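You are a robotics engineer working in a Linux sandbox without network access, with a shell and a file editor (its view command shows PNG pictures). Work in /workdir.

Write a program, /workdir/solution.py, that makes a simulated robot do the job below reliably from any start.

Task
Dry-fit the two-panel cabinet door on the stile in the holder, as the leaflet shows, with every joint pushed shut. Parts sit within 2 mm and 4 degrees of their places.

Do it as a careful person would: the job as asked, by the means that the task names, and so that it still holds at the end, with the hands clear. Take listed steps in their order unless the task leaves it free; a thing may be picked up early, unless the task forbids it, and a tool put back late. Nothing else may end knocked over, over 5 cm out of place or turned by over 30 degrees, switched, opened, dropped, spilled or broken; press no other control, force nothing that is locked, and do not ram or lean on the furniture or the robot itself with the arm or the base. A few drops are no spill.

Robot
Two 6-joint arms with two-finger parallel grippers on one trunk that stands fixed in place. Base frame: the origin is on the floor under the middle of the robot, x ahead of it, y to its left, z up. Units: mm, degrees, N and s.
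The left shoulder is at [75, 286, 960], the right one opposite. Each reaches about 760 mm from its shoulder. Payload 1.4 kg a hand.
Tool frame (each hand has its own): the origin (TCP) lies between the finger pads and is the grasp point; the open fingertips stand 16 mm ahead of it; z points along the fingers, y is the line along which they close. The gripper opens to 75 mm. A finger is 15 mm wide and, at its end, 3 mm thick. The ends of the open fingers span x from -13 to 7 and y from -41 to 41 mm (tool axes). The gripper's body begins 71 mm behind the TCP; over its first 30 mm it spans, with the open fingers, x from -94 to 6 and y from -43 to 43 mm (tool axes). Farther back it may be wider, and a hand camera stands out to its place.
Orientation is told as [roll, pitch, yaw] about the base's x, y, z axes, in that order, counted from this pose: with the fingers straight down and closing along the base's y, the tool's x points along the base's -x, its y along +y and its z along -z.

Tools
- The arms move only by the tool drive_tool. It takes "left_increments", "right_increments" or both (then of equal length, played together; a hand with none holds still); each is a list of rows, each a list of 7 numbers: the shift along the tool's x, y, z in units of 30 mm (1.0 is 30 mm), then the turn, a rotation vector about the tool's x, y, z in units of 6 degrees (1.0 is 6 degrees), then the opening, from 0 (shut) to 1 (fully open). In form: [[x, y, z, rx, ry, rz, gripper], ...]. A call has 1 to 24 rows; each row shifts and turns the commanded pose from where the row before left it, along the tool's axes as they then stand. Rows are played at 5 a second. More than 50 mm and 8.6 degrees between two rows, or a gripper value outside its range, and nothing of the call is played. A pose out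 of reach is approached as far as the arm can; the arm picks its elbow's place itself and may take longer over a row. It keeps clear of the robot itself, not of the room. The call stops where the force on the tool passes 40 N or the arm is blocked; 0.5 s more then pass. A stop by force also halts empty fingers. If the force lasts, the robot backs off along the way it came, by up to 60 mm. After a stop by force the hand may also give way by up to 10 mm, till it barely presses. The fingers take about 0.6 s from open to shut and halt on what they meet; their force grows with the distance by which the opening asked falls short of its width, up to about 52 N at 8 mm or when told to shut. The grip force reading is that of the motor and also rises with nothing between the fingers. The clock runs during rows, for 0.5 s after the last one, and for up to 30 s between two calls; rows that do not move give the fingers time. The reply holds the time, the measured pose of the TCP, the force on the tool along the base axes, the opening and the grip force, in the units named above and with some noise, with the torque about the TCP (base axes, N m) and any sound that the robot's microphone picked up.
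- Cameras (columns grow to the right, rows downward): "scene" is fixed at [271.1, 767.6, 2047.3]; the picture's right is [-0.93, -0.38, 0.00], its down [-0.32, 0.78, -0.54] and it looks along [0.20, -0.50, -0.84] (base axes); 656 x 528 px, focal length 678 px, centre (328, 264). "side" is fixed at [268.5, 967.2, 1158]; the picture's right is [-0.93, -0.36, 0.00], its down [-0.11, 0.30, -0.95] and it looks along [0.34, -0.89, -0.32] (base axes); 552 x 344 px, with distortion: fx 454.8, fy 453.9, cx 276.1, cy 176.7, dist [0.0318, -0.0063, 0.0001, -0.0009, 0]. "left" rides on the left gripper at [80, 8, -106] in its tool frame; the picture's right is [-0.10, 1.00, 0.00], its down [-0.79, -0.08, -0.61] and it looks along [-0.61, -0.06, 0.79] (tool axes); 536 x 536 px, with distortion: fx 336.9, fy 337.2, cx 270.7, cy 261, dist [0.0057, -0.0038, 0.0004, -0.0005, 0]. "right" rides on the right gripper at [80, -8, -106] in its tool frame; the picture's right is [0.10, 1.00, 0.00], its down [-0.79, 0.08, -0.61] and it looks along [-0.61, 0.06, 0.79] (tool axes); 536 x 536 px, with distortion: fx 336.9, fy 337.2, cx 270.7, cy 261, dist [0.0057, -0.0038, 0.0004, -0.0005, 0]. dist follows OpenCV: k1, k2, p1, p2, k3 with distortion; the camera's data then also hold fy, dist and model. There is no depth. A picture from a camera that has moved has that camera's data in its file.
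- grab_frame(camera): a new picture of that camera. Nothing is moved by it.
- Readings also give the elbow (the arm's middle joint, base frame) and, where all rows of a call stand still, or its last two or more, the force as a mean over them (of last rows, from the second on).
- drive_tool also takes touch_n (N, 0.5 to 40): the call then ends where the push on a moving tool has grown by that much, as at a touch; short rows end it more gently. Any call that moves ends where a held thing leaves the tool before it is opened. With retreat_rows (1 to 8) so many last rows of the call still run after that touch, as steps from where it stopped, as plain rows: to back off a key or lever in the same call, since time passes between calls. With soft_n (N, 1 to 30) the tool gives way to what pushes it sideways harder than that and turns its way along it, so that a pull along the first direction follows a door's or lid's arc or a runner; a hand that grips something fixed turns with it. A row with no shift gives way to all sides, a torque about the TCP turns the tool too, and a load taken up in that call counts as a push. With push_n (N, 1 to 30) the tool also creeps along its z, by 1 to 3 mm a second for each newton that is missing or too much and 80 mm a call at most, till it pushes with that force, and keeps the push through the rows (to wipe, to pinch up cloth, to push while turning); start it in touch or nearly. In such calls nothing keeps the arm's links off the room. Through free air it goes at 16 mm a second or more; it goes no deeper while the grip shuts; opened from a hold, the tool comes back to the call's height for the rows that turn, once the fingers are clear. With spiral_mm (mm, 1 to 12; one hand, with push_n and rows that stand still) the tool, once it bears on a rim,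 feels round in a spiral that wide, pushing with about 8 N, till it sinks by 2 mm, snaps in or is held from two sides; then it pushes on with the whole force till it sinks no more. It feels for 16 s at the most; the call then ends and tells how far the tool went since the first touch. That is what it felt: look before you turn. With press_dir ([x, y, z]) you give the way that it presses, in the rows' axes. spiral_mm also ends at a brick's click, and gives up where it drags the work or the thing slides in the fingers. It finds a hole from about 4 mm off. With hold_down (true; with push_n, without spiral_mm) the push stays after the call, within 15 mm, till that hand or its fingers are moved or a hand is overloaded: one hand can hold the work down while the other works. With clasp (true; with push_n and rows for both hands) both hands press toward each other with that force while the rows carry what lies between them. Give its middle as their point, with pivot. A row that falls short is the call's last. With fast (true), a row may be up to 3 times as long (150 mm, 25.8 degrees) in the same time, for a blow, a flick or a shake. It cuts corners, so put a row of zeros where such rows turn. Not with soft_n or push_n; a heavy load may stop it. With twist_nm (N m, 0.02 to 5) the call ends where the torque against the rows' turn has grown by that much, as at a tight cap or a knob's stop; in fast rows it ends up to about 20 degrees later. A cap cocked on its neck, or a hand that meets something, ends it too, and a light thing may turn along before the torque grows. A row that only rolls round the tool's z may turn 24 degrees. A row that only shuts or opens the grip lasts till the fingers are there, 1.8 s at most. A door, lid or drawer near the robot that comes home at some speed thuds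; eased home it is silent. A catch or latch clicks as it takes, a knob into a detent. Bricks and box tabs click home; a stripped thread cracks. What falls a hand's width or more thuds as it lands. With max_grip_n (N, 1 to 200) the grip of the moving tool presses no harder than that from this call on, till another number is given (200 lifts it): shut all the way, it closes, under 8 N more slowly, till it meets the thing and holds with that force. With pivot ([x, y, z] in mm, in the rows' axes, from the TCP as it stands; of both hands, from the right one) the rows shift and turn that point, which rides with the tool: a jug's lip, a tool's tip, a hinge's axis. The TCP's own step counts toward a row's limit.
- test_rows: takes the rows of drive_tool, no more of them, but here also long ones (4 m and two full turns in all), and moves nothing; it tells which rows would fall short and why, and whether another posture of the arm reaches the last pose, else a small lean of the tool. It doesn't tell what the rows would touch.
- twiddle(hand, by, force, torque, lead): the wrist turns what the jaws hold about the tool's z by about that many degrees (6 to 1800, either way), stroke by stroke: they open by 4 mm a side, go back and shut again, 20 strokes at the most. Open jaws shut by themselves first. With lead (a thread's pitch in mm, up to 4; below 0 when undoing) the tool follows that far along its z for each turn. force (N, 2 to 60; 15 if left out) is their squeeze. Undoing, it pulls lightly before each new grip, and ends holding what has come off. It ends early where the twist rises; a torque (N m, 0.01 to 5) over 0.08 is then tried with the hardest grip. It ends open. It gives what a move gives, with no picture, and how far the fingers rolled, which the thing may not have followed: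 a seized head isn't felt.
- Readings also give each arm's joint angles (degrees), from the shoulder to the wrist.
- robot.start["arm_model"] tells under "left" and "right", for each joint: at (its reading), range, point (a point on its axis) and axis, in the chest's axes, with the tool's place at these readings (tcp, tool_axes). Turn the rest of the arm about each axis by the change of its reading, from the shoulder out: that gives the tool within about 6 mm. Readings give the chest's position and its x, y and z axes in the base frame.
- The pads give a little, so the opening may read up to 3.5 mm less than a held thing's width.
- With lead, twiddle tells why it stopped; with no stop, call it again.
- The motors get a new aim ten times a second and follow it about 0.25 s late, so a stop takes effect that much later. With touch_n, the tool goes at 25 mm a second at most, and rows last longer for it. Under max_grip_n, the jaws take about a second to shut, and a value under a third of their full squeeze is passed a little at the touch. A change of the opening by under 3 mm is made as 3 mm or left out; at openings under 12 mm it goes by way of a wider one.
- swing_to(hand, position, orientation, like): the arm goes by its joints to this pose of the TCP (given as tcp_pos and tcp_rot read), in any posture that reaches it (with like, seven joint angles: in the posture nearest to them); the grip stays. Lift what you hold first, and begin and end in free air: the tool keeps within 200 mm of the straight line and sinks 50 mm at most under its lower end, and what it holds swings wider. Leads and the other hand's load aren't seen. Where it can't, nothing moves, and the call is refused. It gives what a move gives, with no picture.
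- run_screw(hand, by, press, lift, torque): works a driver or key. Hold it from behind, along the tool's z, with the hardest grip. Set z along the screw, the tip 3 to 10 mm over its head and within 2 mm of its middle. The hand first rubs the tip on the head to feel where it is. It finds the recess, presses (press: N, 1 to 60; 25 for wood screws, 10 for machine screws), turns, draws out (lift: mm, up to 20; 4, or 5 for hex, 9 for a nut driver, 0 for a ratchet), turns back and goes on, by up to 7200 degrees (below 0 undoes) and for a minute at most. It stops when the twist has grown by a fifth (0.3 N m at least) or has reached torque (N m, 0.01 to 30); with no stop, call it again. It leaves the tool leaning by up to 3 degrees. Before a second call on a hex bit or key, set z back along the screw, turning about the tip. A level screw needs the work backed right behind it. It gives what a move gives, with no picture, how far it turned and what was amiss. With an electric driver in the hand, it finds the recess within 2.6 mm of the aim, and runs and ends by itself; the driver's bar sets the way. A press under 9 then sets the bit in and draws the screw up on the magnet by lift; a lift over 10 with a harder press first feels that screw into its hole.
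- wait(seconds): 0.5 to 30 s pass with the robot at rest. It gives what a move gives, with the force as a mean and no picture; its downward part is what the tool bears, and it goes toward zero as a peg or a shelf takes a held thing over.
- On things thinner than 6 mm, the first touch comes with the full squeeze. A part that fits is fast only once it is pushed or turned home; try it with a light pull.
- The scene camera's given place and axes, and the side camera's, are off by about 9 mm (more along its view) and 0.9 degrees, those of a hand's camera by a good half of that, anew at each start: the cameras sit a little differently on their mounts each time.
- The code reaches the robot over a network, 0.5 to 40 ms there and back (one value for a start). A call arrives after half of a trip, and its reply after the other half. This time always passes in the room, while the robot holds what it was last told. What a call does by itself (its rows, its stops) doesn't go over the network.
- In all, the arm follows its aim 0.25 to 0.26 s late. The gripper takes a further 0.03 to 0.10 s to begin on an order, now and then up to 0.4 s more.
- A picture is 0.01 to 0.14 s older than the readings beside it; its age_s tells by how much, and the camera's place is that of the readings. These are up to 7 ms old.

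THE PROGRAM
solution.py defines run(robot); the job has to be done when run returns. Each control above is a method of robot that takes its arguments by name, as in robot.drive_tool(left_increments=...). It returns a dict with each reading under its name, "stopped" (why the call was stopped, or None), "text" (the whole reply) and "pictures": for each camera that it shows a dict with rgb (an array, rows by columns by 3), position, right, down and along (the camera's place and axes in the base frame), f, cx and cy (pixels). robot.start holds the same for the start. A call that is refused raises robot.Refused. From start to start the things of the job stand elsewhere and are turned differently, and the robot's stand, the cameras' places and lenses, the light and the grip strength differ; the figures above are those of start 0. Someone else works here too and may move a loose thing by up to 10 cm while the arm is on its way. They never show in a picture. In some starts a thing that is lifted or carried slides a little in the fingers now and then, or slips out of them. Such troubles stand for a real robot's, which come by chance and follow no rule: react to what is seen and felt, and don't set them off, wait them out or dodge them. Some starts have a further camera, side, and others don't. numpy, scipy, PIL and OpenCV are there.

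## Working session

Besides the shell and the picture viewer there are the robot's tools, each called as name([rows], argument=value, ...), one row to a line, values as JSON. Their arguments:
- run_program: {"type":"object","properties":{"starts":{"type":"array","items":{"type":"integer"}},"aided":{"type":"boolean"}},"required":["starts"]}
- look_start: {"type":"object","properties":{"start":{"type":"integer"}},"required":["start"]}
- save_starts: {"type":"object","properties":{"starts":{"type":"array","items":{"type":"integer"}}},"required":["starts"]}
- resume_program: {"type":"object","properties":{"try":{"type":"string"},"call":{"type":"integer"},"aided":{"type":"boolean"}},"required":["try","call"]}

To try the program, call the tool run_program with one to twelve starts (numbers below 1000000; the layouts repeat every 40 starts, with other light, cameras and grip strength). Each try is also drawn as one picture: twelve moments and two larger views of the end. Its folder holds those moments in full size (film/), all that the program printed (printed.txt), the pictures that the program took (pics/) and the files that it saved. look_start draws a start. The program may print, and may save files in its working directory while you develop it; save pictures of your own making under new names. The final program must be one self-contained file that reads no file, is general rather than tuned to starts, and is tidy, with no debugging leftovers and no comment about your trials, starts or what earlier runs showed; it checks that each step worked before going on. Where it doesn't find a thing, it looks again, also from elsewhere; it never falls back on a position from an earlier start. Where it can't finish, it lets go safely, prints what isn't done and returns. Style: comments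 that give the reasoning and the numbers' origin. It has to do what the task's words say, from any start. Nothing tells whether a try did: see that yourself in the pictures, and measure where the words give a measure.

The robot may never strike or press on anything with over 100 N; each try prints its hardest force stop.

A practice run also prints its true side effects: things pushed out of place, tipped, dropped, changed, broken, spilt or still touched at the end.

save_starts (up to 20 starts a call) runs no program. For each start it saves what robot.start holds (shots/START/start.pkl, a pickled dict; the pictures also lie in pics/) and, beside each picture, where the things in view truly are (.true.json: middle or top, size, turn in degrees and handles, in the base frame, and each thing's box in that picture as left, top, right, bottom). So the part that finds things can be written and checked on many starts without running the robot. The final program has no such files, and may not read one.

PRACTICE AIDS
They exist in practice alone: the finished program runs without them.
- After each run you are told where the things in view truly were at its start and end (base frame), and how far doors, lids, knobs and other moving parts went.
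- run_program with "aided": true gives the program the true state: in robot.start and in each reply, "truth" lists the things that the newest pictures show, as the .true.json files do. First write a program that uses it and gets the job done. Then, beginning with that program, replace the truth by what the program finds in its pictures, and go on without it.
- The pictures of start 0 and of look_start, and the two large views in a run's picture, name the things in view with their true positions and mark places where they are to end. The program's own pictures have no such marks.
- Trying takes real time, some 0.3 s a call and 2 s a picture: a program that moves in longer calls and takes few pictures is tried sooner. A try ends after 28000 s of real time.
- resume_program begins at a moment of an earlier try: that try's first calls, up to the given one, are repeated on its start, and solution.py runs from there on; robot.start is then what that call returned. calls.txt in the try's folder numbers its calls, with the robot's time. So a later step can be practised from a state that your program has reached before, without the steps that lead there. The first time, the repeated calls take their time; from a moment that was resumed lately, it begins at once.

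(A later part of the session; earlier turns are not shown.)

View /workdir/dev/m1.png

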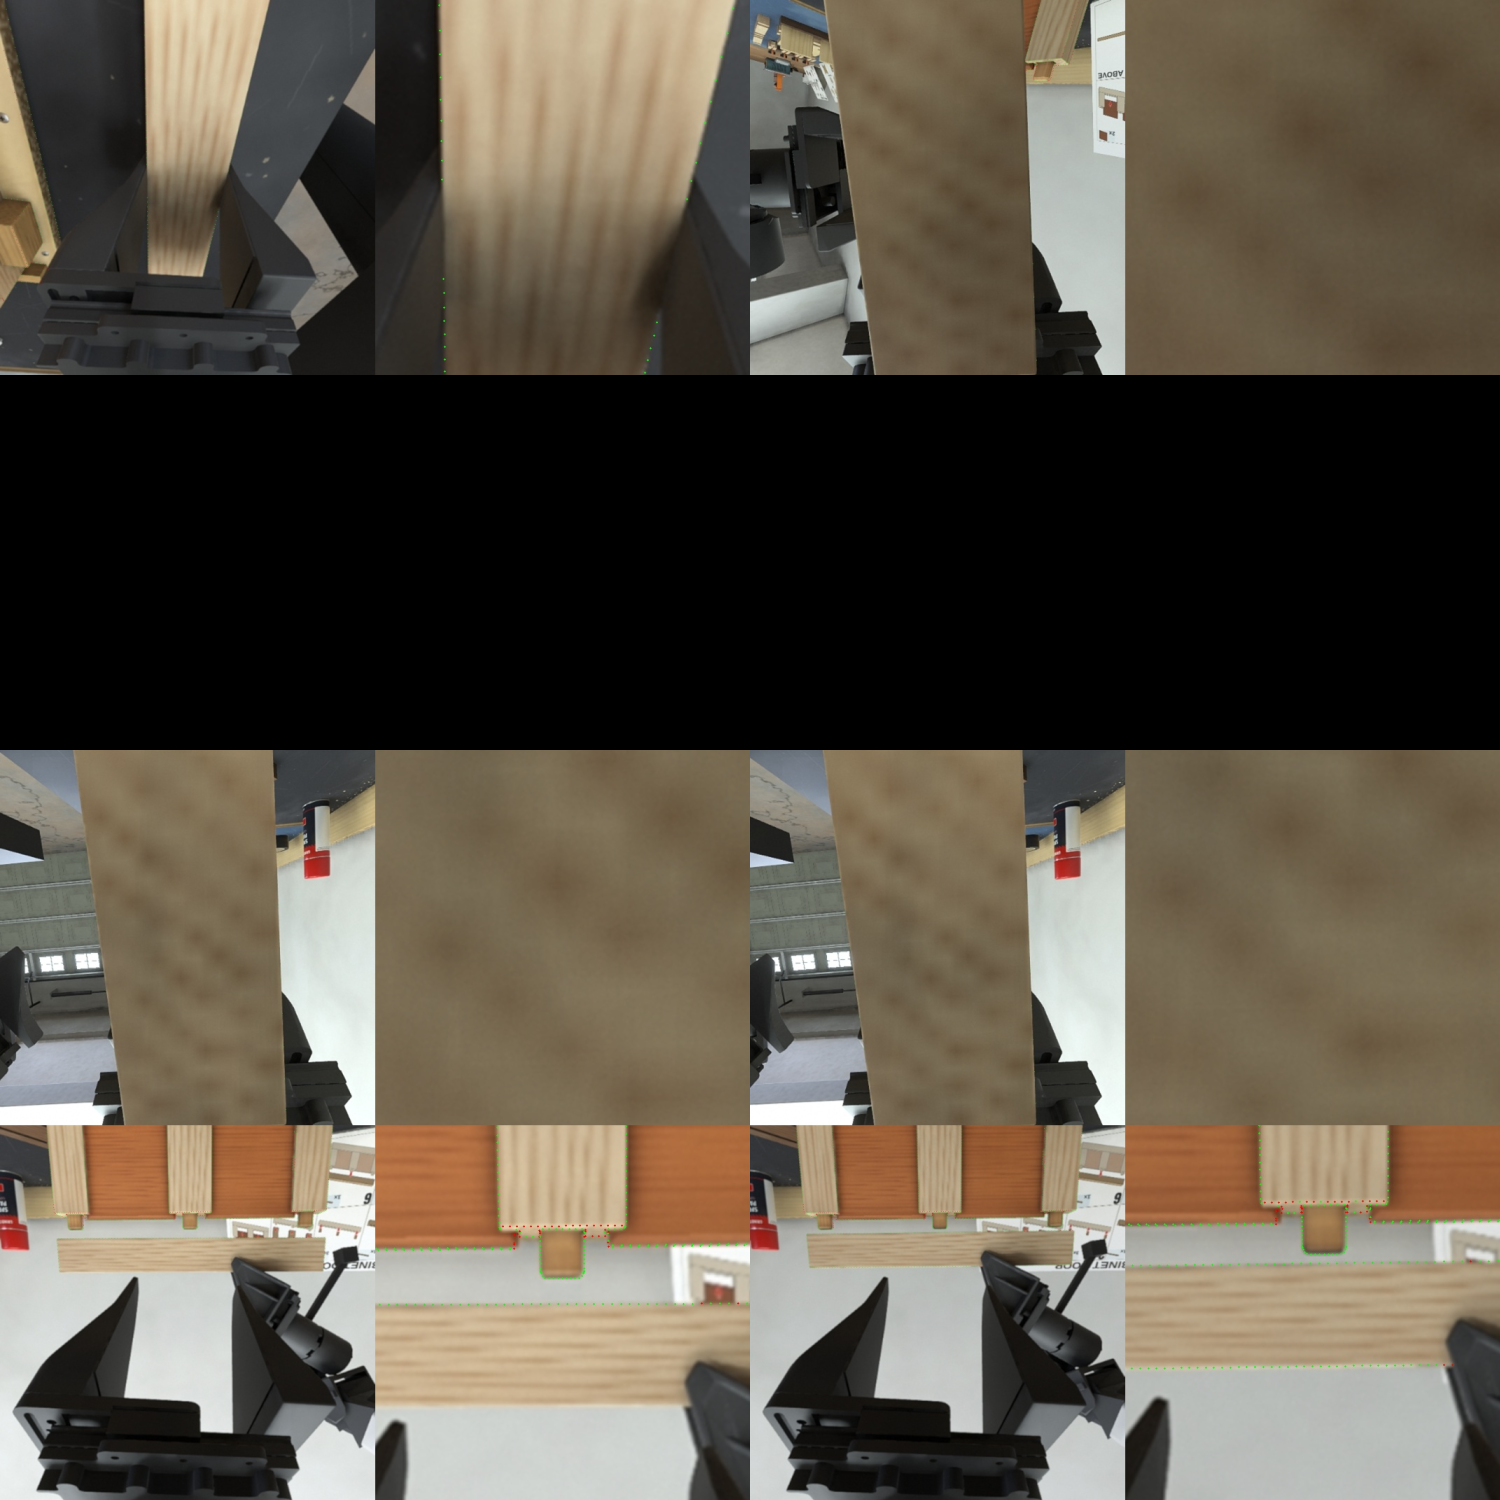

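View /workdir/dev/m2.png

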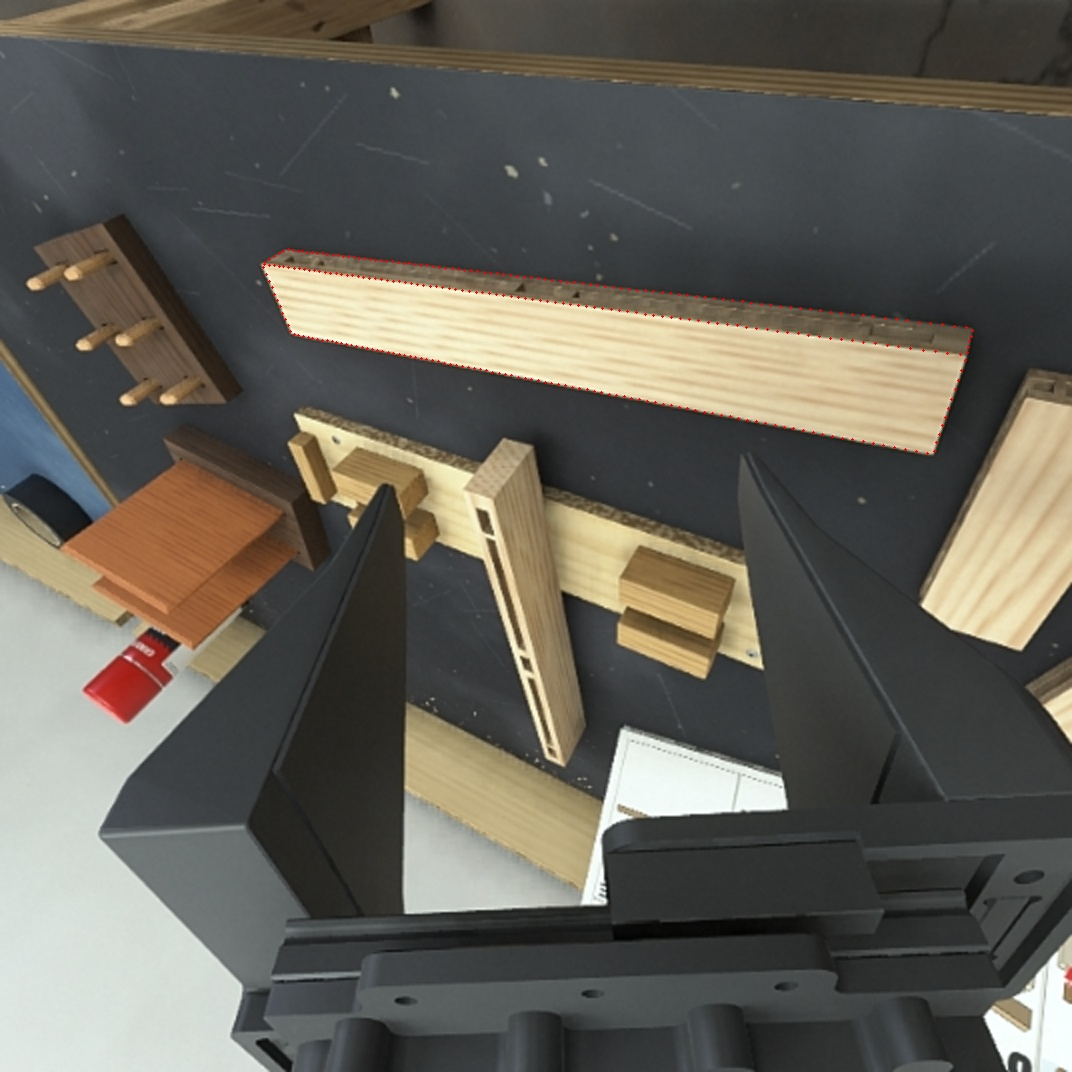

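```bash
cd /workdir; ./trc 1022 | awk -F'[][]' '$2>=331 && $2<=420' | grep -v "still\|] find\|] show" | cut -c1-180; echo ...; ./trc 1022 | awk -F'[][]' '$2>=867 && $2<=917' | grep -v "still\|] find\|] show" | cut -c1-180
```

```text
[331] look L091 ['left', 'right'] True sup 0.86/591 | rail 0.83/330 [-0.4 -0.1 0.1 -0.2 -0.1 -0.1] | stile 0.86/466 [-0.4 0.1 0.2 0. 0. 0.] | rail 0.83/330 [-0.4 -0.1 0. 0. 0. -0.4
[331] seated left rail [-0.7 -0. 0.1 -0.7 -0.5 0.1] [] []
[331] true 0.07725922687666298 []
[331] ===== middle rail
[337] plan 0.5 left [0. 11. -22. 69.3 -69.3 69.3] {'lean': 0, 'slant': 0, 'spare': 20, 'cost': 0.0} (np.float64(-0.0), 0)
[340] look L093 ['left'] True sup 0.91/197 | rail 1.00/101 [0.7 -0.6 0.1 -0. -0.1 -0.2] cam 0.8/0.3 0.8s
[342] look L094 ['left'] True sup 0.96/171 | rail 1.00/102 [-0. 0.2 0. -0. -0. 0.] cam 0.3/0.0 0.8s
[344] clamped 55.6 [0.1 0. 0.3 -0. -0.1 -0.]
[346] look L095 ['left'] True sup 0.94/196 | rail 0.99/85 [-0.2 0.1 -0.4 0.1 -0.1 0.1] cam 0.1/0.1 0.8s
[346] lifted True [358. 228. 783.3] [0. -1. -0.] [-1. -0. 0.] []
[346] plan 0.3 left [0.1 10.3 -21.8 69.2 -69.2 69.1] None (np.float64(-0.0), 0)
[352] look L096 ['left', 'right'] True sup 0.81/584 | rail 0.87/264 [0.6 0.1 -0.1 -0. -0.2 0.1] | stile 0.76/253 [0.1 -0. 0. 0. 0. 0.] | rail 0.75/80 [-0. -0.1 0. -0. 0. -0.6] | ra
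[352] line 7 [-1. 0.8 9.3 -0.6 0.8 9.2]
[357] look L097 ['left', 'right'] True sup 0.80/599 | rail 0.83/268 [0. 0.2 -0.1 -1.4 0.1 0.1] | stile 0.78/265 [0.1 -0. 0. -0.1 0. 0.] | rail 0.80/92 [-0. -0.1 0. 0. 0. -0.8] | ra
[357] line 4 [-0.4 0.5 4. 1.2 0.5 4.1]
[360] look L098 ['left', 'right'] True sup 0.82/564 | rail 0.87/267 [0.1 0.2 -0. -0.8 -0.1 0.1] | stile 0.78/231 [0.3 -0. 0. 0. 0. 0.] | rail 0.75/65 [-0. -0. 0. -0.1 0. -0.5] | ra
[360] line 4 [-0.6 0.6 -0.6 -0.9 0.6 -0.4]
[364] look L099 ['left', 'right'] True sup 0.81/564 | rail 0.84/267 [-0. 0.2 -0. -1.1 0.1 0.1] | stile 0.79/232 [0.3 -0. -0. 0. 0. 0.] | rail 0.76/65 [-0. -0. 0. -0.1 0. -0.5] | ra
[364] line 4 [-0.6 1.1 0.2 -0. 1.1 0.3]
[371] look L100 ['left', 'right'] True sup 0.82/568 | rail 0.86/269 [-0. 0.2 0. -1.1 -0. 0.1] | stile 0.79/234 [0.1 -0.1 -0. 0.1 0. 0.] | rail 0.76/69 [-0. -0.1 0. -0.1 0. -0.6] | 
[371] line 4 [-0.5 1.2 -1. -0. 1.2 -1.1]
[377] down [0.8 0.2 18.4 0.8 0.1 18.5] [0. -0.5 1.]
[381] look L101 ['left', 'right'] True sup 0.79/580 | rail 0.79/268 [-0.1 0.1 0.1 0.2 -0. 0.1] | stile 0.81/248 [0.1 -0. 0. 0.1 -0. 0.] | rail 0.82/85 [-0. -0.1 0. -0. 0. -0.7] | r
[381] entered [-0. 2.3 18.5 -0. 0.9 18.6] [3.8 -5.5 -2.] []
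[384] look L102 ['left', 'right'] True sup 0.82/585 | rail 0.85/269 [0. 0.2 -0.1 -1.3 0.1 0.1] | stile 0.81/251 [-0. -0. 0. 0. -0. 0.] | rail 0.82/86 [-0. -0.1 0. -0. 0. -0.7] | ra
[384] line 7 [0.2 1. -4.9 0.5 1. -4.9]
[389] look L103 ['left', 'right'] True sup 0.82/597 | rail 0.84/268 [-0. 0.2 -0. -1.5 -0. 0.1] | stile 0.81/265 [-0. -0. 0. 0. 0. 0.] | rail 0.83/92 [-0. -0. 0. -0. 0. -0.7] | rail
[389] line 4 [-0.5 -0.4 3.9 -0.1 -0.4 3.9]
[396] look L104 ['left', 'right'] True sup 0.83/582 | rail 0.86/269 [0.1 0.2 -0. -1.4 0. 0.1] | stile 0.81/250 [-0. -0. -0. 0. -0. 0.] | rail 0.82/86 [-0. -0. 0. -0. 0. -0.7] | rai
[396] line 4 [-0.6 0.2 -3.3 -0.8 0.2 -3.5]
[401] look L105 ['left', 'right'] True sup 0.82/587 | rail 0.84/268 [-0. 0.2 -0. -1.5 -0. 0.1] | stile 0.81/255 [0. -0. -0. 0. 0. 0.] | rail 0.83/89 [-0.1 -0.1 0. -0. 0. -0.7] | ra
[401] line 4 [-0.3 0.5 -0.1 0.2 0.5 -0.2]
[402] down [0. -0.6 18.1 0. -0.6 18.4] [0.5 -0.8 1.3]
[406] look L106 ['left', 'right'] True sup 0.83/569 | rail 0.85/269 [0. 0.2 0. -1.2 -0.1 0.1] | stile 0.82/236 [-0. -0.1 0. 0. -0. 0.] | rail 0.84/75 [-0. -0.1 0. -0.1 0. -0.6] | r
[406] entered [-0.4 0.3 17.6 -0.4 0.1 17.9] [0.2 0.4 1.7] []
[409] look L107 ['left', 'right'] True sup 0.82/565 | rail 0.86/268 [-0. 0.1 0. -0.4 -0. 0.1] | stile 0.80/233 [0.1 -0.1 -0. 0. 0. 0.] | rail 0.78/67 [-0. -0.1 0. -0. 0. -0.6] | ra
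[409] line 7 [-1.8 2.1 -3.3 -2.9 2.1 -3.3]
[412] look L108 ['left', 'right'] True sup 0.79/598 | rail 0.78/268 [-0.1 0.1 0.1 0.1 0. 0.1] | stile 0.81/265 [0.1 -0.1 0. 0. 0. 0.] | rail 0.83/93 [-0.1 -0.1 0. 0. 0. -0.9] | rai
[412] line 4 [0.6 0.8 3.6 -0. 0.8 3.6]
[416] look L109 ['left', 'right'] True sup 0.79/591 | rail 0.78/268 [0. 0.1 -0. -0.2 0. 0.1] | stile 0.81/258 [0.1 -0. 0. 0. -0. 0.] | rail 0.83/89 [-0.1 -0.1 0. 0. 0. -0.8] | rail
[416] line 4 [-0.3 0.6 -0.7 0.3 0.6 -0.6]
[417] down [-0.5 1.8 18.6 -0.5 2. 18.6] [0.4 -0.4 -0.5]
...
[867] PRINT setback: the rail does not go in
[867] SETBACK the rail does not go in
[873] ===== middle rail
[878] check grip [107.7] [0. -0.1 0. -1.4 0.1 -0.]
[878] look L208 ['left', 'right'] True sup 0.78/529 | rail 0.76/270 [0.1 0.1 0. 0. 0.1 0.] cam 1.1/0.2 0.5s
[878] plan 1.7 left [0.1 10.2 -22.2 69.2 -69.2 69.3] None None
[882] look L209 ['right'] True sup 0.77/264 | rail 0.93/73 [-2.2 -0.3 -2.6 -0.6 1.3 0.1] cam 1.1/0.2 0.9s
[884] look L210 ['right'] True sup 0.77/270 | rail 0.89/73 [0.2 -0. 0.6 -0.1 -0.1 0.] cam 0.8/0.1 0.6s
[890] look L211 ['right'] True sup 0.77/257 | rail 0.90/57 [-0. 0.1 -1.1 0. -1. 0.1] cam 1.1/0.1 0.7s
[890] plan 0.3 right [6.6 -0.1 60. 0.2 -149.1 -0.] None (np.float64(-0.0), 0)
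[895] look L212 ['left', 'right'] True sup 0.87/1303 | rail 0.89/230 [0.4 0.2 -1.2 -0.3 -1.1 -0.3] | stile 0.89/637 [-0.9 0.2 0.1 -0.3 0. -0.] | rail 0.81/193 [-1. -0.2 0. 0.1 0. -
[895] line 7 [2.1 -5. 7.8 2.1 -5. 8.8]
[898] look L213 ['left', 'right'] True sup 0.88/1280 | rail 0.90/234 [0.1 0.1 -0.1 -0.2 0.1 -0.3] | stile 0.89/630 [-0.2 0.2 0.1 -0.3 0. -0.] | rail 0.82/196 [-0.9 -0.2 0. 0.1 0. -
[898] line 4 [0. -1.1 4. -0.1 -1.1 4.]
[901] look L214 ['left', 'right'] True sup 0.88/1274 | rail 0.90/234 [0.1 0.1 -0.2 -0.2 -0.1 -0.3] | stile 0.89/627 [-0.1 0.2 0.1 -0.3 0. -0.] | rail 0.82/193 [-0.9 -0.2 0. 0.1 0. 
[901] line 4 [-0.2 -1.4 -0.5 -0.3 -1.4 -0.4]
[904] look L215 ['left', 'right'] True sup 0.88/1270 | rail 0.90/234 [0. 0.1 -0. -0.3 0.1 -0.2] | stile 0.88/628 [-0. 0.2 0.1 -0.3 0. -0.] | rail 0.81/194 [-0.8 -0.2 0. 0.1 0. -0.1
[904] line 4 [0.3 -1.2 0. -0.1 -1.2 -0.]
[907] look L216 ['left', 'right'] True sup 0.88/1270 | rail 0.90/234 [0.1 0.1 -0.1 -0.2 -0.1 -0.3] | stile 0.89/628 [-0. 0.2 0.1 -0.3 0. -0.] | rail 0.82/195 [-0.8 -0.3 0. 0.1 0. -
[907] line 4 [-0. -0.5 -0.4 0.1 -0.5 -0.3]
[908] down [0.9 1.2 18.4 0.9 1.3 18.4] [3.4 0.7 0.]
[912] look L217 ['left', 'right'] True sup 0.88/1191 | rail 0.88/235 [-0.2 0. 0.6 0.3 0.5 0.] | stile 0.89/573 [0.5 0. 0. 0. 0.1 -0.] | rail 0.82/177 [-0.1 -0.2 0. 0. 0. -0.3] | ra
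[912] entered [-0. -0.3 -0.4 -0. 0.6 -0.] [-2.3 -0.1 -0.5] []
[917] look L218 ['left', 'right'] True sup 0.86/1357 | rail 0.87/261 [-0.2 0.1 -0. -0. 0.1 0.2] | stile 0.87/883 [0.4 0. 0.1 -0. 0.1 -0.] | rail 0.80/168 [-0.5 -0.2 0. 0.2 0. -0.2]
[917] seated middle rail [-0.4 -0.2 0.1 -0.4 0.6 -0.1] [] []
[917] true -0.022447846819282802 []
[917] ===== right rail
```

```bash
cd /workdir; ./trc 1022 | awk -F'[][]' '$2>=331 && $2<=873' | grep "] down\|] entered\|] plan" | cut -c1-180; ./mo 1022 101 106 -s 1
```

```text
[337] plan 0.5 left [0. 11. -22. 69.3 -69.3 69.3] {'lean': 0, 'slant': 0, 'spare': 20, 'cost': 0.0} (np.float64(-0.0), 0)
[346] plan 0.3 left [0.1 10.3 -21.8 69.2 -69.2 69.1] None (np.float64(-0.0), 0)
[377] down [0.8 0.2 18.4 0.8 0.1 18.5] [0. -0.5 1.]
[381] entered [-0. 2.3 18.5 -0. 0.9 18.6] [3.8 -5.5 -2.] []
[402] down [0. -0.6 18.1 0. -0.6 18.4] [0.5 -0.8 1.3]
[406] entered [-0.4 0.3 17.6 -0.4 0.1 17.9] [0.2 0.4 1.7] []
[417] down [-0.5 1.8 18.6 -0.5 2. 18.6] [0.4 -0.4 -0.5]
[421] entered [-1.4 -0.2 18.4 -1.4 1.6 18.4] [0.1 -0.2 -0.4] []
[429] down [-0.4 -0.7 18.1 -0.4 -0.3 18.4] [0.1 1.8 0.9]
[433] entered [-1.9 -0.4 18. -1.9 0.3 18.2] [0. 0.5 -3.1] []
[454] down [1.8 -0.5 18.1 1.8 -0.3 18.1] [-1.4 2.5 0.4]
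[458] entered [2.9 -0.5 18.2 2.9 0.1 18.5] [-0.9 0.3 0.3] []
[470] down [-1. -0.6 17.7 -1. -0.8 17.9] [0.1 -0.2 0.]
[474] entered [-0.6 -0.2 17.9 -0.6 -0.6 18.2] [-0.2 -0.6 -0.1] []
[486] plan 0.3 left [0.2 10.2 -22.2 69.1 -69.2 69.1] None (np.float64(-0.0), 0)
[510] down [0.8 -0.4 18. 0.8 -0.3 18.2] [-0.9 0.8 0.5]
[514] entered [-0.4 -0.6 18.3 -0.4 -0.7 18.] [0.3 0.6 0.7] []
[528] down [1.7 0.5 17.8 1.7 0.3 18.2] [-0.8 0.3 1.]
[532] entered [0.9 1.9 18.2 0.9 0.5 18.3] [-0.3 0.2 -0.7] []
[545] down [-0.4 1.5 19. -0.4 1.7 19.] [0.2 -0.3 0.7]
[549] entered [-2. -0.5 17.8 -2.1 1.7 17.8] [0.8 -0.8 -2.9] []
[570] down [0.4 -1.3 18.7 0.4 -1.4 19.] [-1.5 2.6 1.5]
[574] entered [-0.2 -0.7 18.2 -0.2 -0.7 18.2] [0.9 0.6 0.4] []
[588] down [1.3 0.1 19.1 1.3 -0. 19.] [2.7 -5.8 -3.]
[592] entered [1.4 -0.5 18.4 1.4 -0.5 18.2] [-0.3 0.8 0.] []
[607] down [-1.2 -0.1 18.2 -1.2 -0.2 18.2] [-1. 1.3 1.4]
[611] entered [-2.1 -0.2 17.9 -2.1 0.2 17.7] [-0.1 -0.3 0.7] []
[623] plan 0.8 left [0.1 10.2 -22.1 69.2 -69.2 69.3] None (np.float64(-0.0), 0)
[637] down [0.2 -0.2 18.9 0.2 -0.1 19.1] [-0.8 1.5 0.6]
[641] entered [-2.4 0.2 18. -2.4 0.3 17.4] [-0.8 -0.7 -1.2] []
[662] down [0.3 0.4 17.7 0.3 0.2 17.6] [-3.2 3.4 0.7]
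[666] entered [0.2 0.3 18.2 0.2 0.4 17.9] [-0.9 0.1 0.4] []
[683] down [-1.3 2.6 17.4 -1.3 2.5 17.4] [-5.4 5.7 2.8]
[687] entered [-1.5 0.2 17.9 -1.5 1.2 17.6] [0.3 -0.3 0.4] []
[695] down [1.4 -0.5 19. 1.4 -0.7 19.4] [-0.2 1. 1.]
[699] entered [-1.2 0.1 18. -1.3 1.2 17.8] [-1.2 0.7 0.8] []
[713] down [2.1 0.3 18.2 2.1 0.1 18.2] [0.2 0. -0.3]
[717] entered [1.6 1.3 18.2 1.6 -0.3 17.7] [0.2 -0.2 0.8] []
[735] down [-0.9 0.5 18.7 -0.9 0.7 18.8] [0.2 -0.2 0.5]
[739] entered [-1.6 -0.2 18. -1.6 0.1 17.8] [-0.9 1.2 -0.4] []
[751] plan 1.3 left [0.2 10.3 -22. 69.1 -69.3 69.1] None (np.float64(-0.0), 0)
[765] down [0.8 0.9 17.3 0.8 0.9 17.4] [-1.1 -0.5 2.7]
[769] entered [0.7 2.8 18.1 0.7 1.2 18.1] [-1.7 0. 0.2] []
[778] down [0.7 0.9 17.7 0.7 0.8 17.8] [-0.7 -0.4 -0.4]
[782] entered [-0.7 0.3 18. -0.7 0.6 17.8] [-1.4 1.2 -0.8] []
[807] down [-0.2 2.6 18.5 -0.2 2.7 18.4] [-0.7 0.6 0.2]
[811] entered [-2.7 0.2 17.9 -2.8 1.8 16.9] [-0.9 1.3 1.1] []
[820] down [1.5 -0.3 18.7 1.5 -0.4 18.8] [-1. 0.9 0.3]
[824] entered [-1. 0.2 17.8 -1. 1.5 17.3] [0.4 0.3 0.1] []
[843] down [1.5 1. 17.9 1.5 1. 17.8] [-0.2 0.1 -1.]
[847] entered [1.2 0. 18.1 1.2 0. 17.5] [-1. 0.2 -0.7] []
[862] down [-1.6 -0.2 18.4 -1.6 -0.1 18.3] [-0.4 0.4 0.]
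[866] entered [-3.7 0.2 17.5 -3.7 -0.1 16.7] [-1.4 0.6 0.9] []
```

View /workdir/dev/m.png

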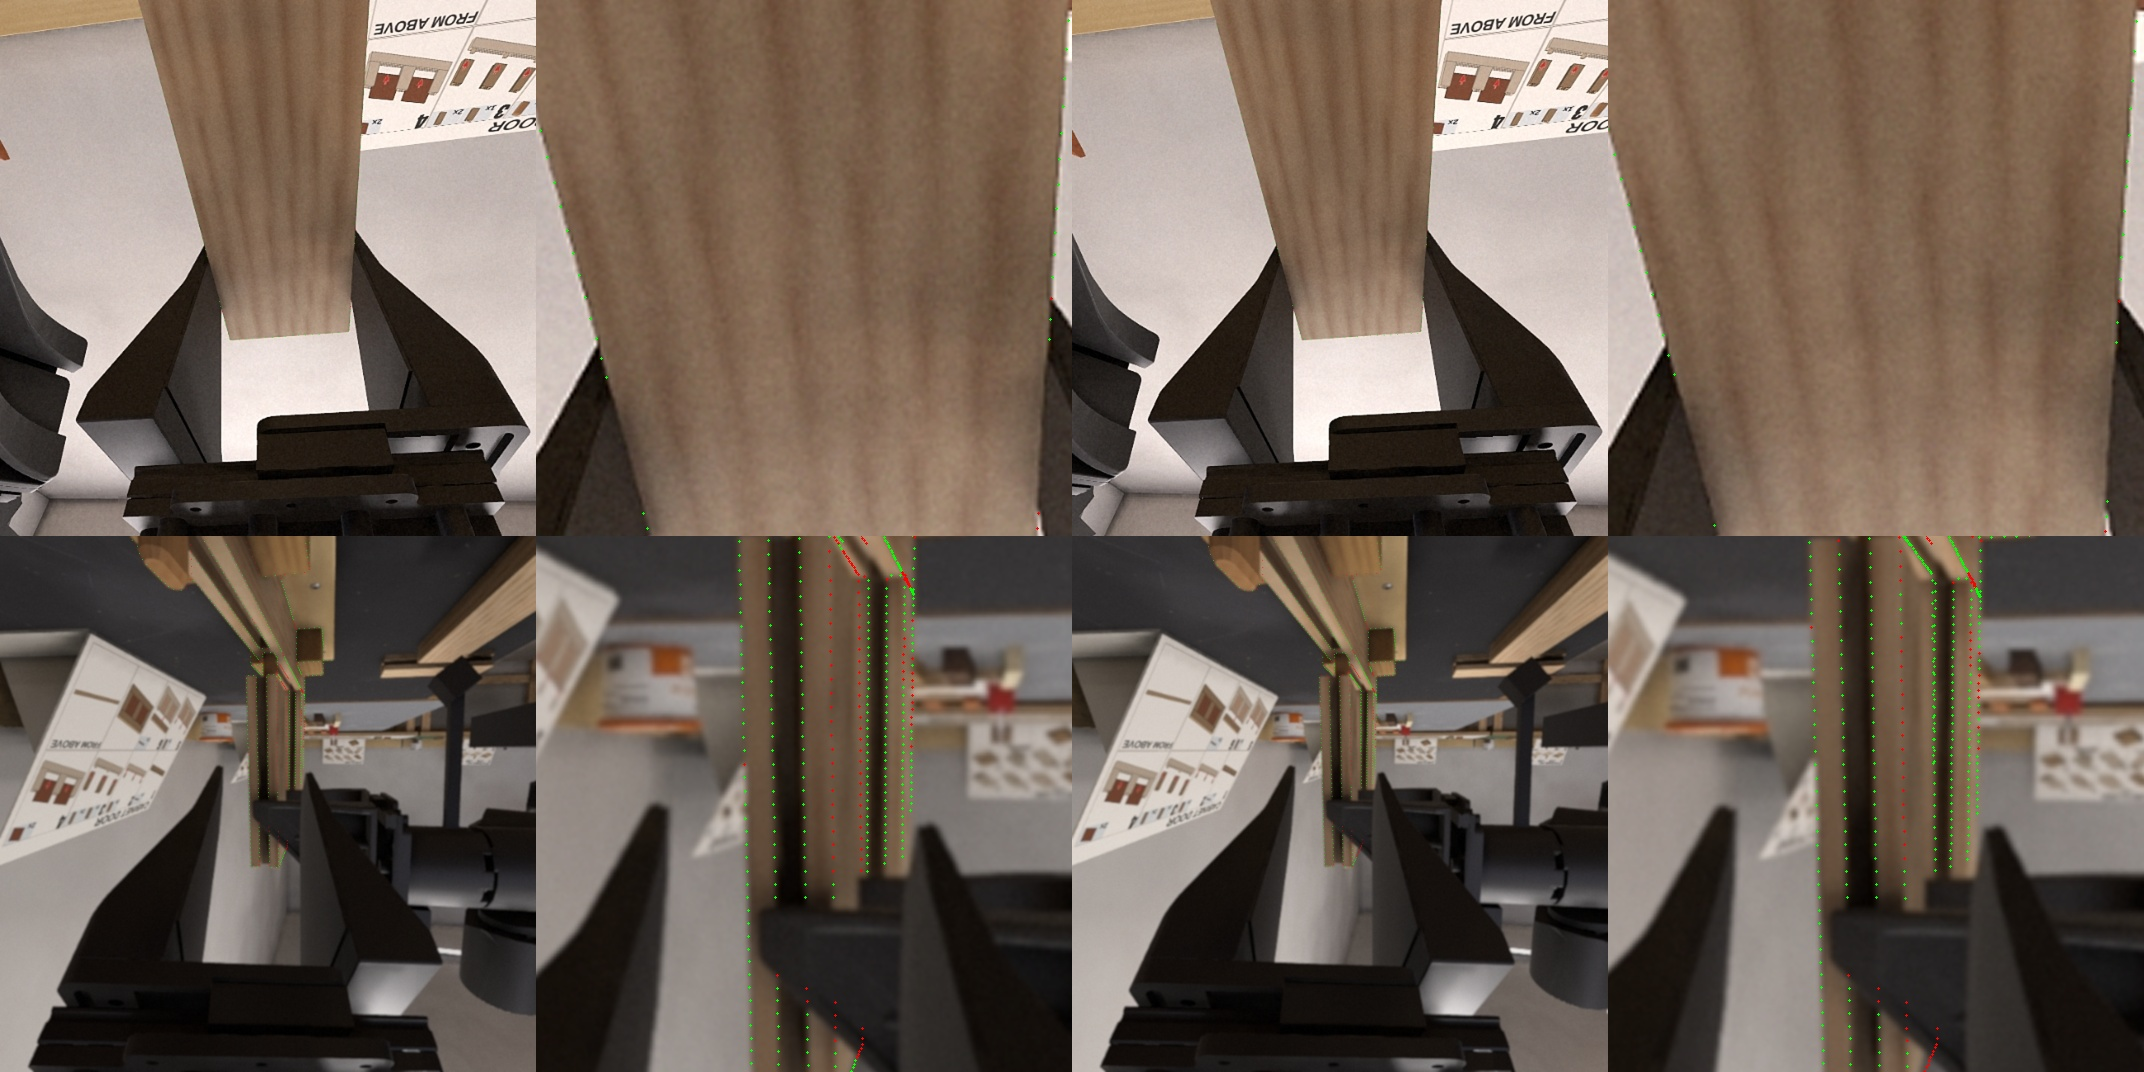

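```bash
cd /workdir; sed -n 200,391p src/g_cell.py
```

```text
    def in_jaws(arm, mm=2.5, degrees=5.0):
        """A gripped part can slide along the pads and turn about the line of closing."""
        arm.grasp = squared(arm.grasp)
        arm.carry()
        return Freedom([arm.held], arm.tool() @ shift(*PINCH), [mm, 0.4, mm, 0.8, degrees, 0.8])

    # -- getting about

    def obstacles(self, *but):
        """While something tall is missing, all the room that it might take up is kept out of."""
        tall = any(body.shape is LEAFLET or body.shape is PANEL and body.carrier
                   for group in self.missing for body in group)
        return [body for body in self.bodies if body not in but] + zones(*self.centre, tall)

    def gaps(self, arm, q, opening=None, but=()):
        """How far the arm, and what it holds, stays clear of all else in these postures."""
        balls, other = arm.balls(q, opening), arm.other.balls()
        things = self.obstacles(arm.held, *but)
        gap = np.minimum(body_gap(balls, ARM_RADII, things),
                         ball_gap(balls, ARM_RADII, other, ARM_RADII))
        if arm.held:
            kind = arm.held.kind
            part = apply(arm.tool(q) @ inv(arm.grasp), kind.balls)
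            own = slice(len(HAND_BALLS), None)
            gap = np.minimum.reduce([
                gap, body_gap(part, kind.radii, things), ball_gap(part, kind.radii, other, ARM_RADII),
                ball_gap(part, kind.radii, balls[..., own, :], ARM_RADII[own])])
        return gap

    def route(self, arm, goal):
        """The shortest clear way over a few likely stops; its legs are only checked when needed."""
        ends = np.array([arm.q, goal])
        tools, end_gaps = arm.tool(ends), self.gaps(arm, ends)

        def clear(q):
            # The soft arm strays by about 10 mm on the way; near the ends less room must do.
            away = norm(arm.tool(q)[:, None, :3, 3] - tools[:, :3, 3])
            needed = np.minimum((end_gaps - 2 + 0.25 * away).min(1), 20 if arm.sightings else 45)
            return self.gaps(arm, q) > needed

        stops = [shift(back, 0, up) @ tools @ shift(z=out) for back, up, out in
                 ((0, 50, 0), (0, 0, -60), (-40, 110, 0), (-90, 60, 0), (-90, 190, 0))]
        stops, leeway = arm.solve(np.vstack(stops))
        stops = stops[leeway > 2]
        for count in (0, 60, 200):
            share = self.rng.uniform(size=(count, 6))
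            extra = ends[0] + share * (ends[1] - ends[0]) + self.rng.normal(size=(count, 6)) * 22
            nodes = np.clip(np.vstack([stops, extra - (0, 15, 0, 0, 0, 0)]), LOW + 4, HIGH - 4)
            nodes[:, 2] = np.maximum(nodes[:, 2], 22)
            nodes = np.vstack([ends, nodes[clear(nodes)]]) if len(nodes) else ends
            length = norm((nodes[:, None] - nodes) * (8, 8, 6, 4, 3, 2)) + 30
            checked = set()
            for _ in range(150):
                total, before = dijkstra(length, indices=1, return_predecessors=True)
                if np.isinf(total[0]):
                    break
                way = [0]
                while way[-1] != 1:
                    way.append(before[way[-1]])
                for a, b in set(zip(way, way[1:])) - checked:
                    leg = np.linspace(nodes[a], nodes[b], int(length[a, b] / 18) + 2)[1:-1]
                    if not clear(leg).all():
                        length[a, b] = length[b, a] = np.inf
                        break
                    checked.add((a, b))
                else:
                    return list(nodes[way[1:]])
        raise NoWay(f"the {arm.name} arm finds no clear way")

    def travel(self, arm, T):
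        arm.local = np.eye(4)
        arm.carry()
        goal, leeway = arm.solve(T)
        if leeway < -3:
            raise NoWay(f"the {arm.name} arm does not reach")
        arm.through(self.route(arm, np.clip(goal, LOW, HIGH)), 24 if arm.held else 32, free=True)

    def shut(self, arm):
        """Shuts an empty hand, where nothing can get between its fingers."""
        if self.gaps(arm, arm.q, 0) < 4:
            self.park(arm)
        arm.jaws(0)
        if arm.width > 4:
            arm.jaws(arm.width + 16)
            raise Setback(f"something is between the {arm.name} fingers")

    def park(self, arm):
        if norm(arm.q - arm.parked) > 12:
            arm.local = np.eye(4)
            self.travel(arm, arm.tool(arm.parked))

    def watch(self, arm, points, avoid=(), across=(), fresh=(), dips=(8, 22, 36, 50, 65),
              ranges=(190, 260, 340)):
        """Takes the arm's camera to where it sees the points, off the other arm's postures `avoid`.

        A line of sight at right angles to the ways `across` is preferred, and a posture unlike the
        postures `fresh`.
        """
        middle = points.mean(0)
        heading, dip, spin, far = grid(range(-100, 101, 20), dips, range(-90, 91, 45), ranges)
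        # The fingers fill the picture's lower half, so the points go 16 degrees above its middle.
        sight = rz(heading) @ ry(dip)
        upside_down = np.array([[0, 0, 1], [1, 0, 0], [0, 1, 0]])
        cameras = pose(sight @ upside_down @ rz(spin) @ rx(-16),
                       middle - far[:, None] * sight[..., 0])
        q, leeway = arm.solve(cameras @ inv(arm.mount))
        cost = far / 200 + np.abs(spin) / 400 + norm(q - arm.q) / 400
        for way in across:
            cost += 1.5 * np.abs(sight[..., 0] @ way)
        for posture in fresh:
            cost += 3 * np.exp(-(norm(q - posture) / 60) ** 2)
        index = np.flatnonzero(leeway > 10)
        index = index[self.gaps(arm, q[index]) > (22 if arm.sightings else 55)]
        other, screens = arm.other, [arm.other.screen()]
        walls = [body for body in self.fixed if not overlaps(points, [body])]
        for posture in avoid:
            index = index[ball_gap(arm.balls(q[index]), ARM_RADII, *other.laden(posture, OPEN)) > 30]
            screens = [Body("hand", screens[0].shape, other.tool(posture))]
        local = apply(inv(cameras), points)
        slope = local[..., :2] / np.maximum(local[..., 2:], 1)
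        seen = (np.abs(slope) < 0.72).all(2) & (slope[..., 1] < -0.05)
        index = index[np.argsort((cost - 5 * seen.mean(1))[index])][:120]
        for i in index:
            seen[i] &= first_hit(cameras[i, :3, 3], points, screens + walls) > 1
        for i in index[np.argsort((cost - 5 * seen.mean(1))[index])][:15:3]:
            with contextlib.suppress(NoWay):
                return self.travel(arm, cameras[i] @ inv(arm.mount))
        raise NoWay(f"the {arm.name} arm finds no place to look from")

    def attend(self, arm, poses, points, swaying=False):
        """Brings the arm to the first of its poses, with the other hand watching from the side.

        Where something `swaying` has to be met, what counts most is to see across the door.
        """
        # The robot also keeps the aims of a hard push clear of the other arm.
        q, _ = arm.solve(np.array(poses))
        pushing = q[-1] + arm.lead(q[-1], -Z * min(35, LONGEST_LEAD / arm.give(q[-1])))
        sight = (poses[0] @ arm.mount)[:3, 2]
        watch = functools.partial(self.watch, arm.other, points, [pushing, (pushing + q[-1]) / 2, *q],
                                  [2 * X, sight / 2] if swaying else [sight])
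        try:
            watch()
            self.travel(arm, poses[0])
        except NoWay as e:
            say('NOWAY', e)
            with contextlib.suppress(NoWay):
                self.park(arm.other)
            self.travel(arm, poses[0])
            with contextlib.suppress(NoWay):
                watch()

    # -- the cameras on the hands

    def find_fingers(self, arm):
        """Locates the camera on its mount from the fingertips, seen dark against the wall."""
        for pitch, heading in ((78, -10), (88, -35), (70, 10), (95, 0)):
            self.travel(arm, pose(rz(heading * arm.side) @ ry(-pitch) @ DOWN,
                                  (450, 300 * arm.side, 1120)))
            mounts = []
            for opening in (45, OPEN):
                arm.jaws(opening)
                mounts.append(mount_from_tips(self.picture(arm.name), arm.side, opening))
            if np.abs(log6(inv(mounts[0]) @ mounts[1])).max() < 1.5:
                arm.mount, arm.mounted = mounts[1], True
                return
        raise Setback(f"the {arm.name} camera does not show its fingertips")


def mount_from_tips(view, side, width):
    """The camera's pose in the tool's frame that puts both fingertips where the picture has them."""
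    view.T = nominal = camera_mount(side)
    tips = np.array([(FINGERTIP + width / 2 * Y) * (1, sign, 1) for sign in (-1, 1)])
    seen = []
    for tip in tips:
        # A window round the tip, enlarged five times and turned so that the tip points up.
        at, beside = view.project(np.array([tip, tip + Y]))
        right = unit(beside - at)
        up = np.array([right[1], -right[0]])
        v, u = np.mgrid[-45:45:0.2, -45:45:0.2]
        where = (at + u[..., None] * right - v[..., None] * up).astype(np.float32)
        grey = cv2.remap(view.channels[..., 0], where, None, cv2.INTER_CUBIC)
        dark = grey < (np.percentile(grey, 3) + np.percentile(grey, 60)) / 2
        top = np.argmax(dark.any(1))
        seen.append(where[top, int(np.flatnonzero(dark[top:top + 7].any(0)).mean()) if dark.any()
                          else 0])

    def misses(x):
        view.T = nominal @ exp6([*x[:3], 0, 0, x[3]])
        return np.append((view.project(tips) - seen).ravel(), x[3] / 5)

    misses(least_squares(misses, np.zeros(4)).x)
    return view.T
```

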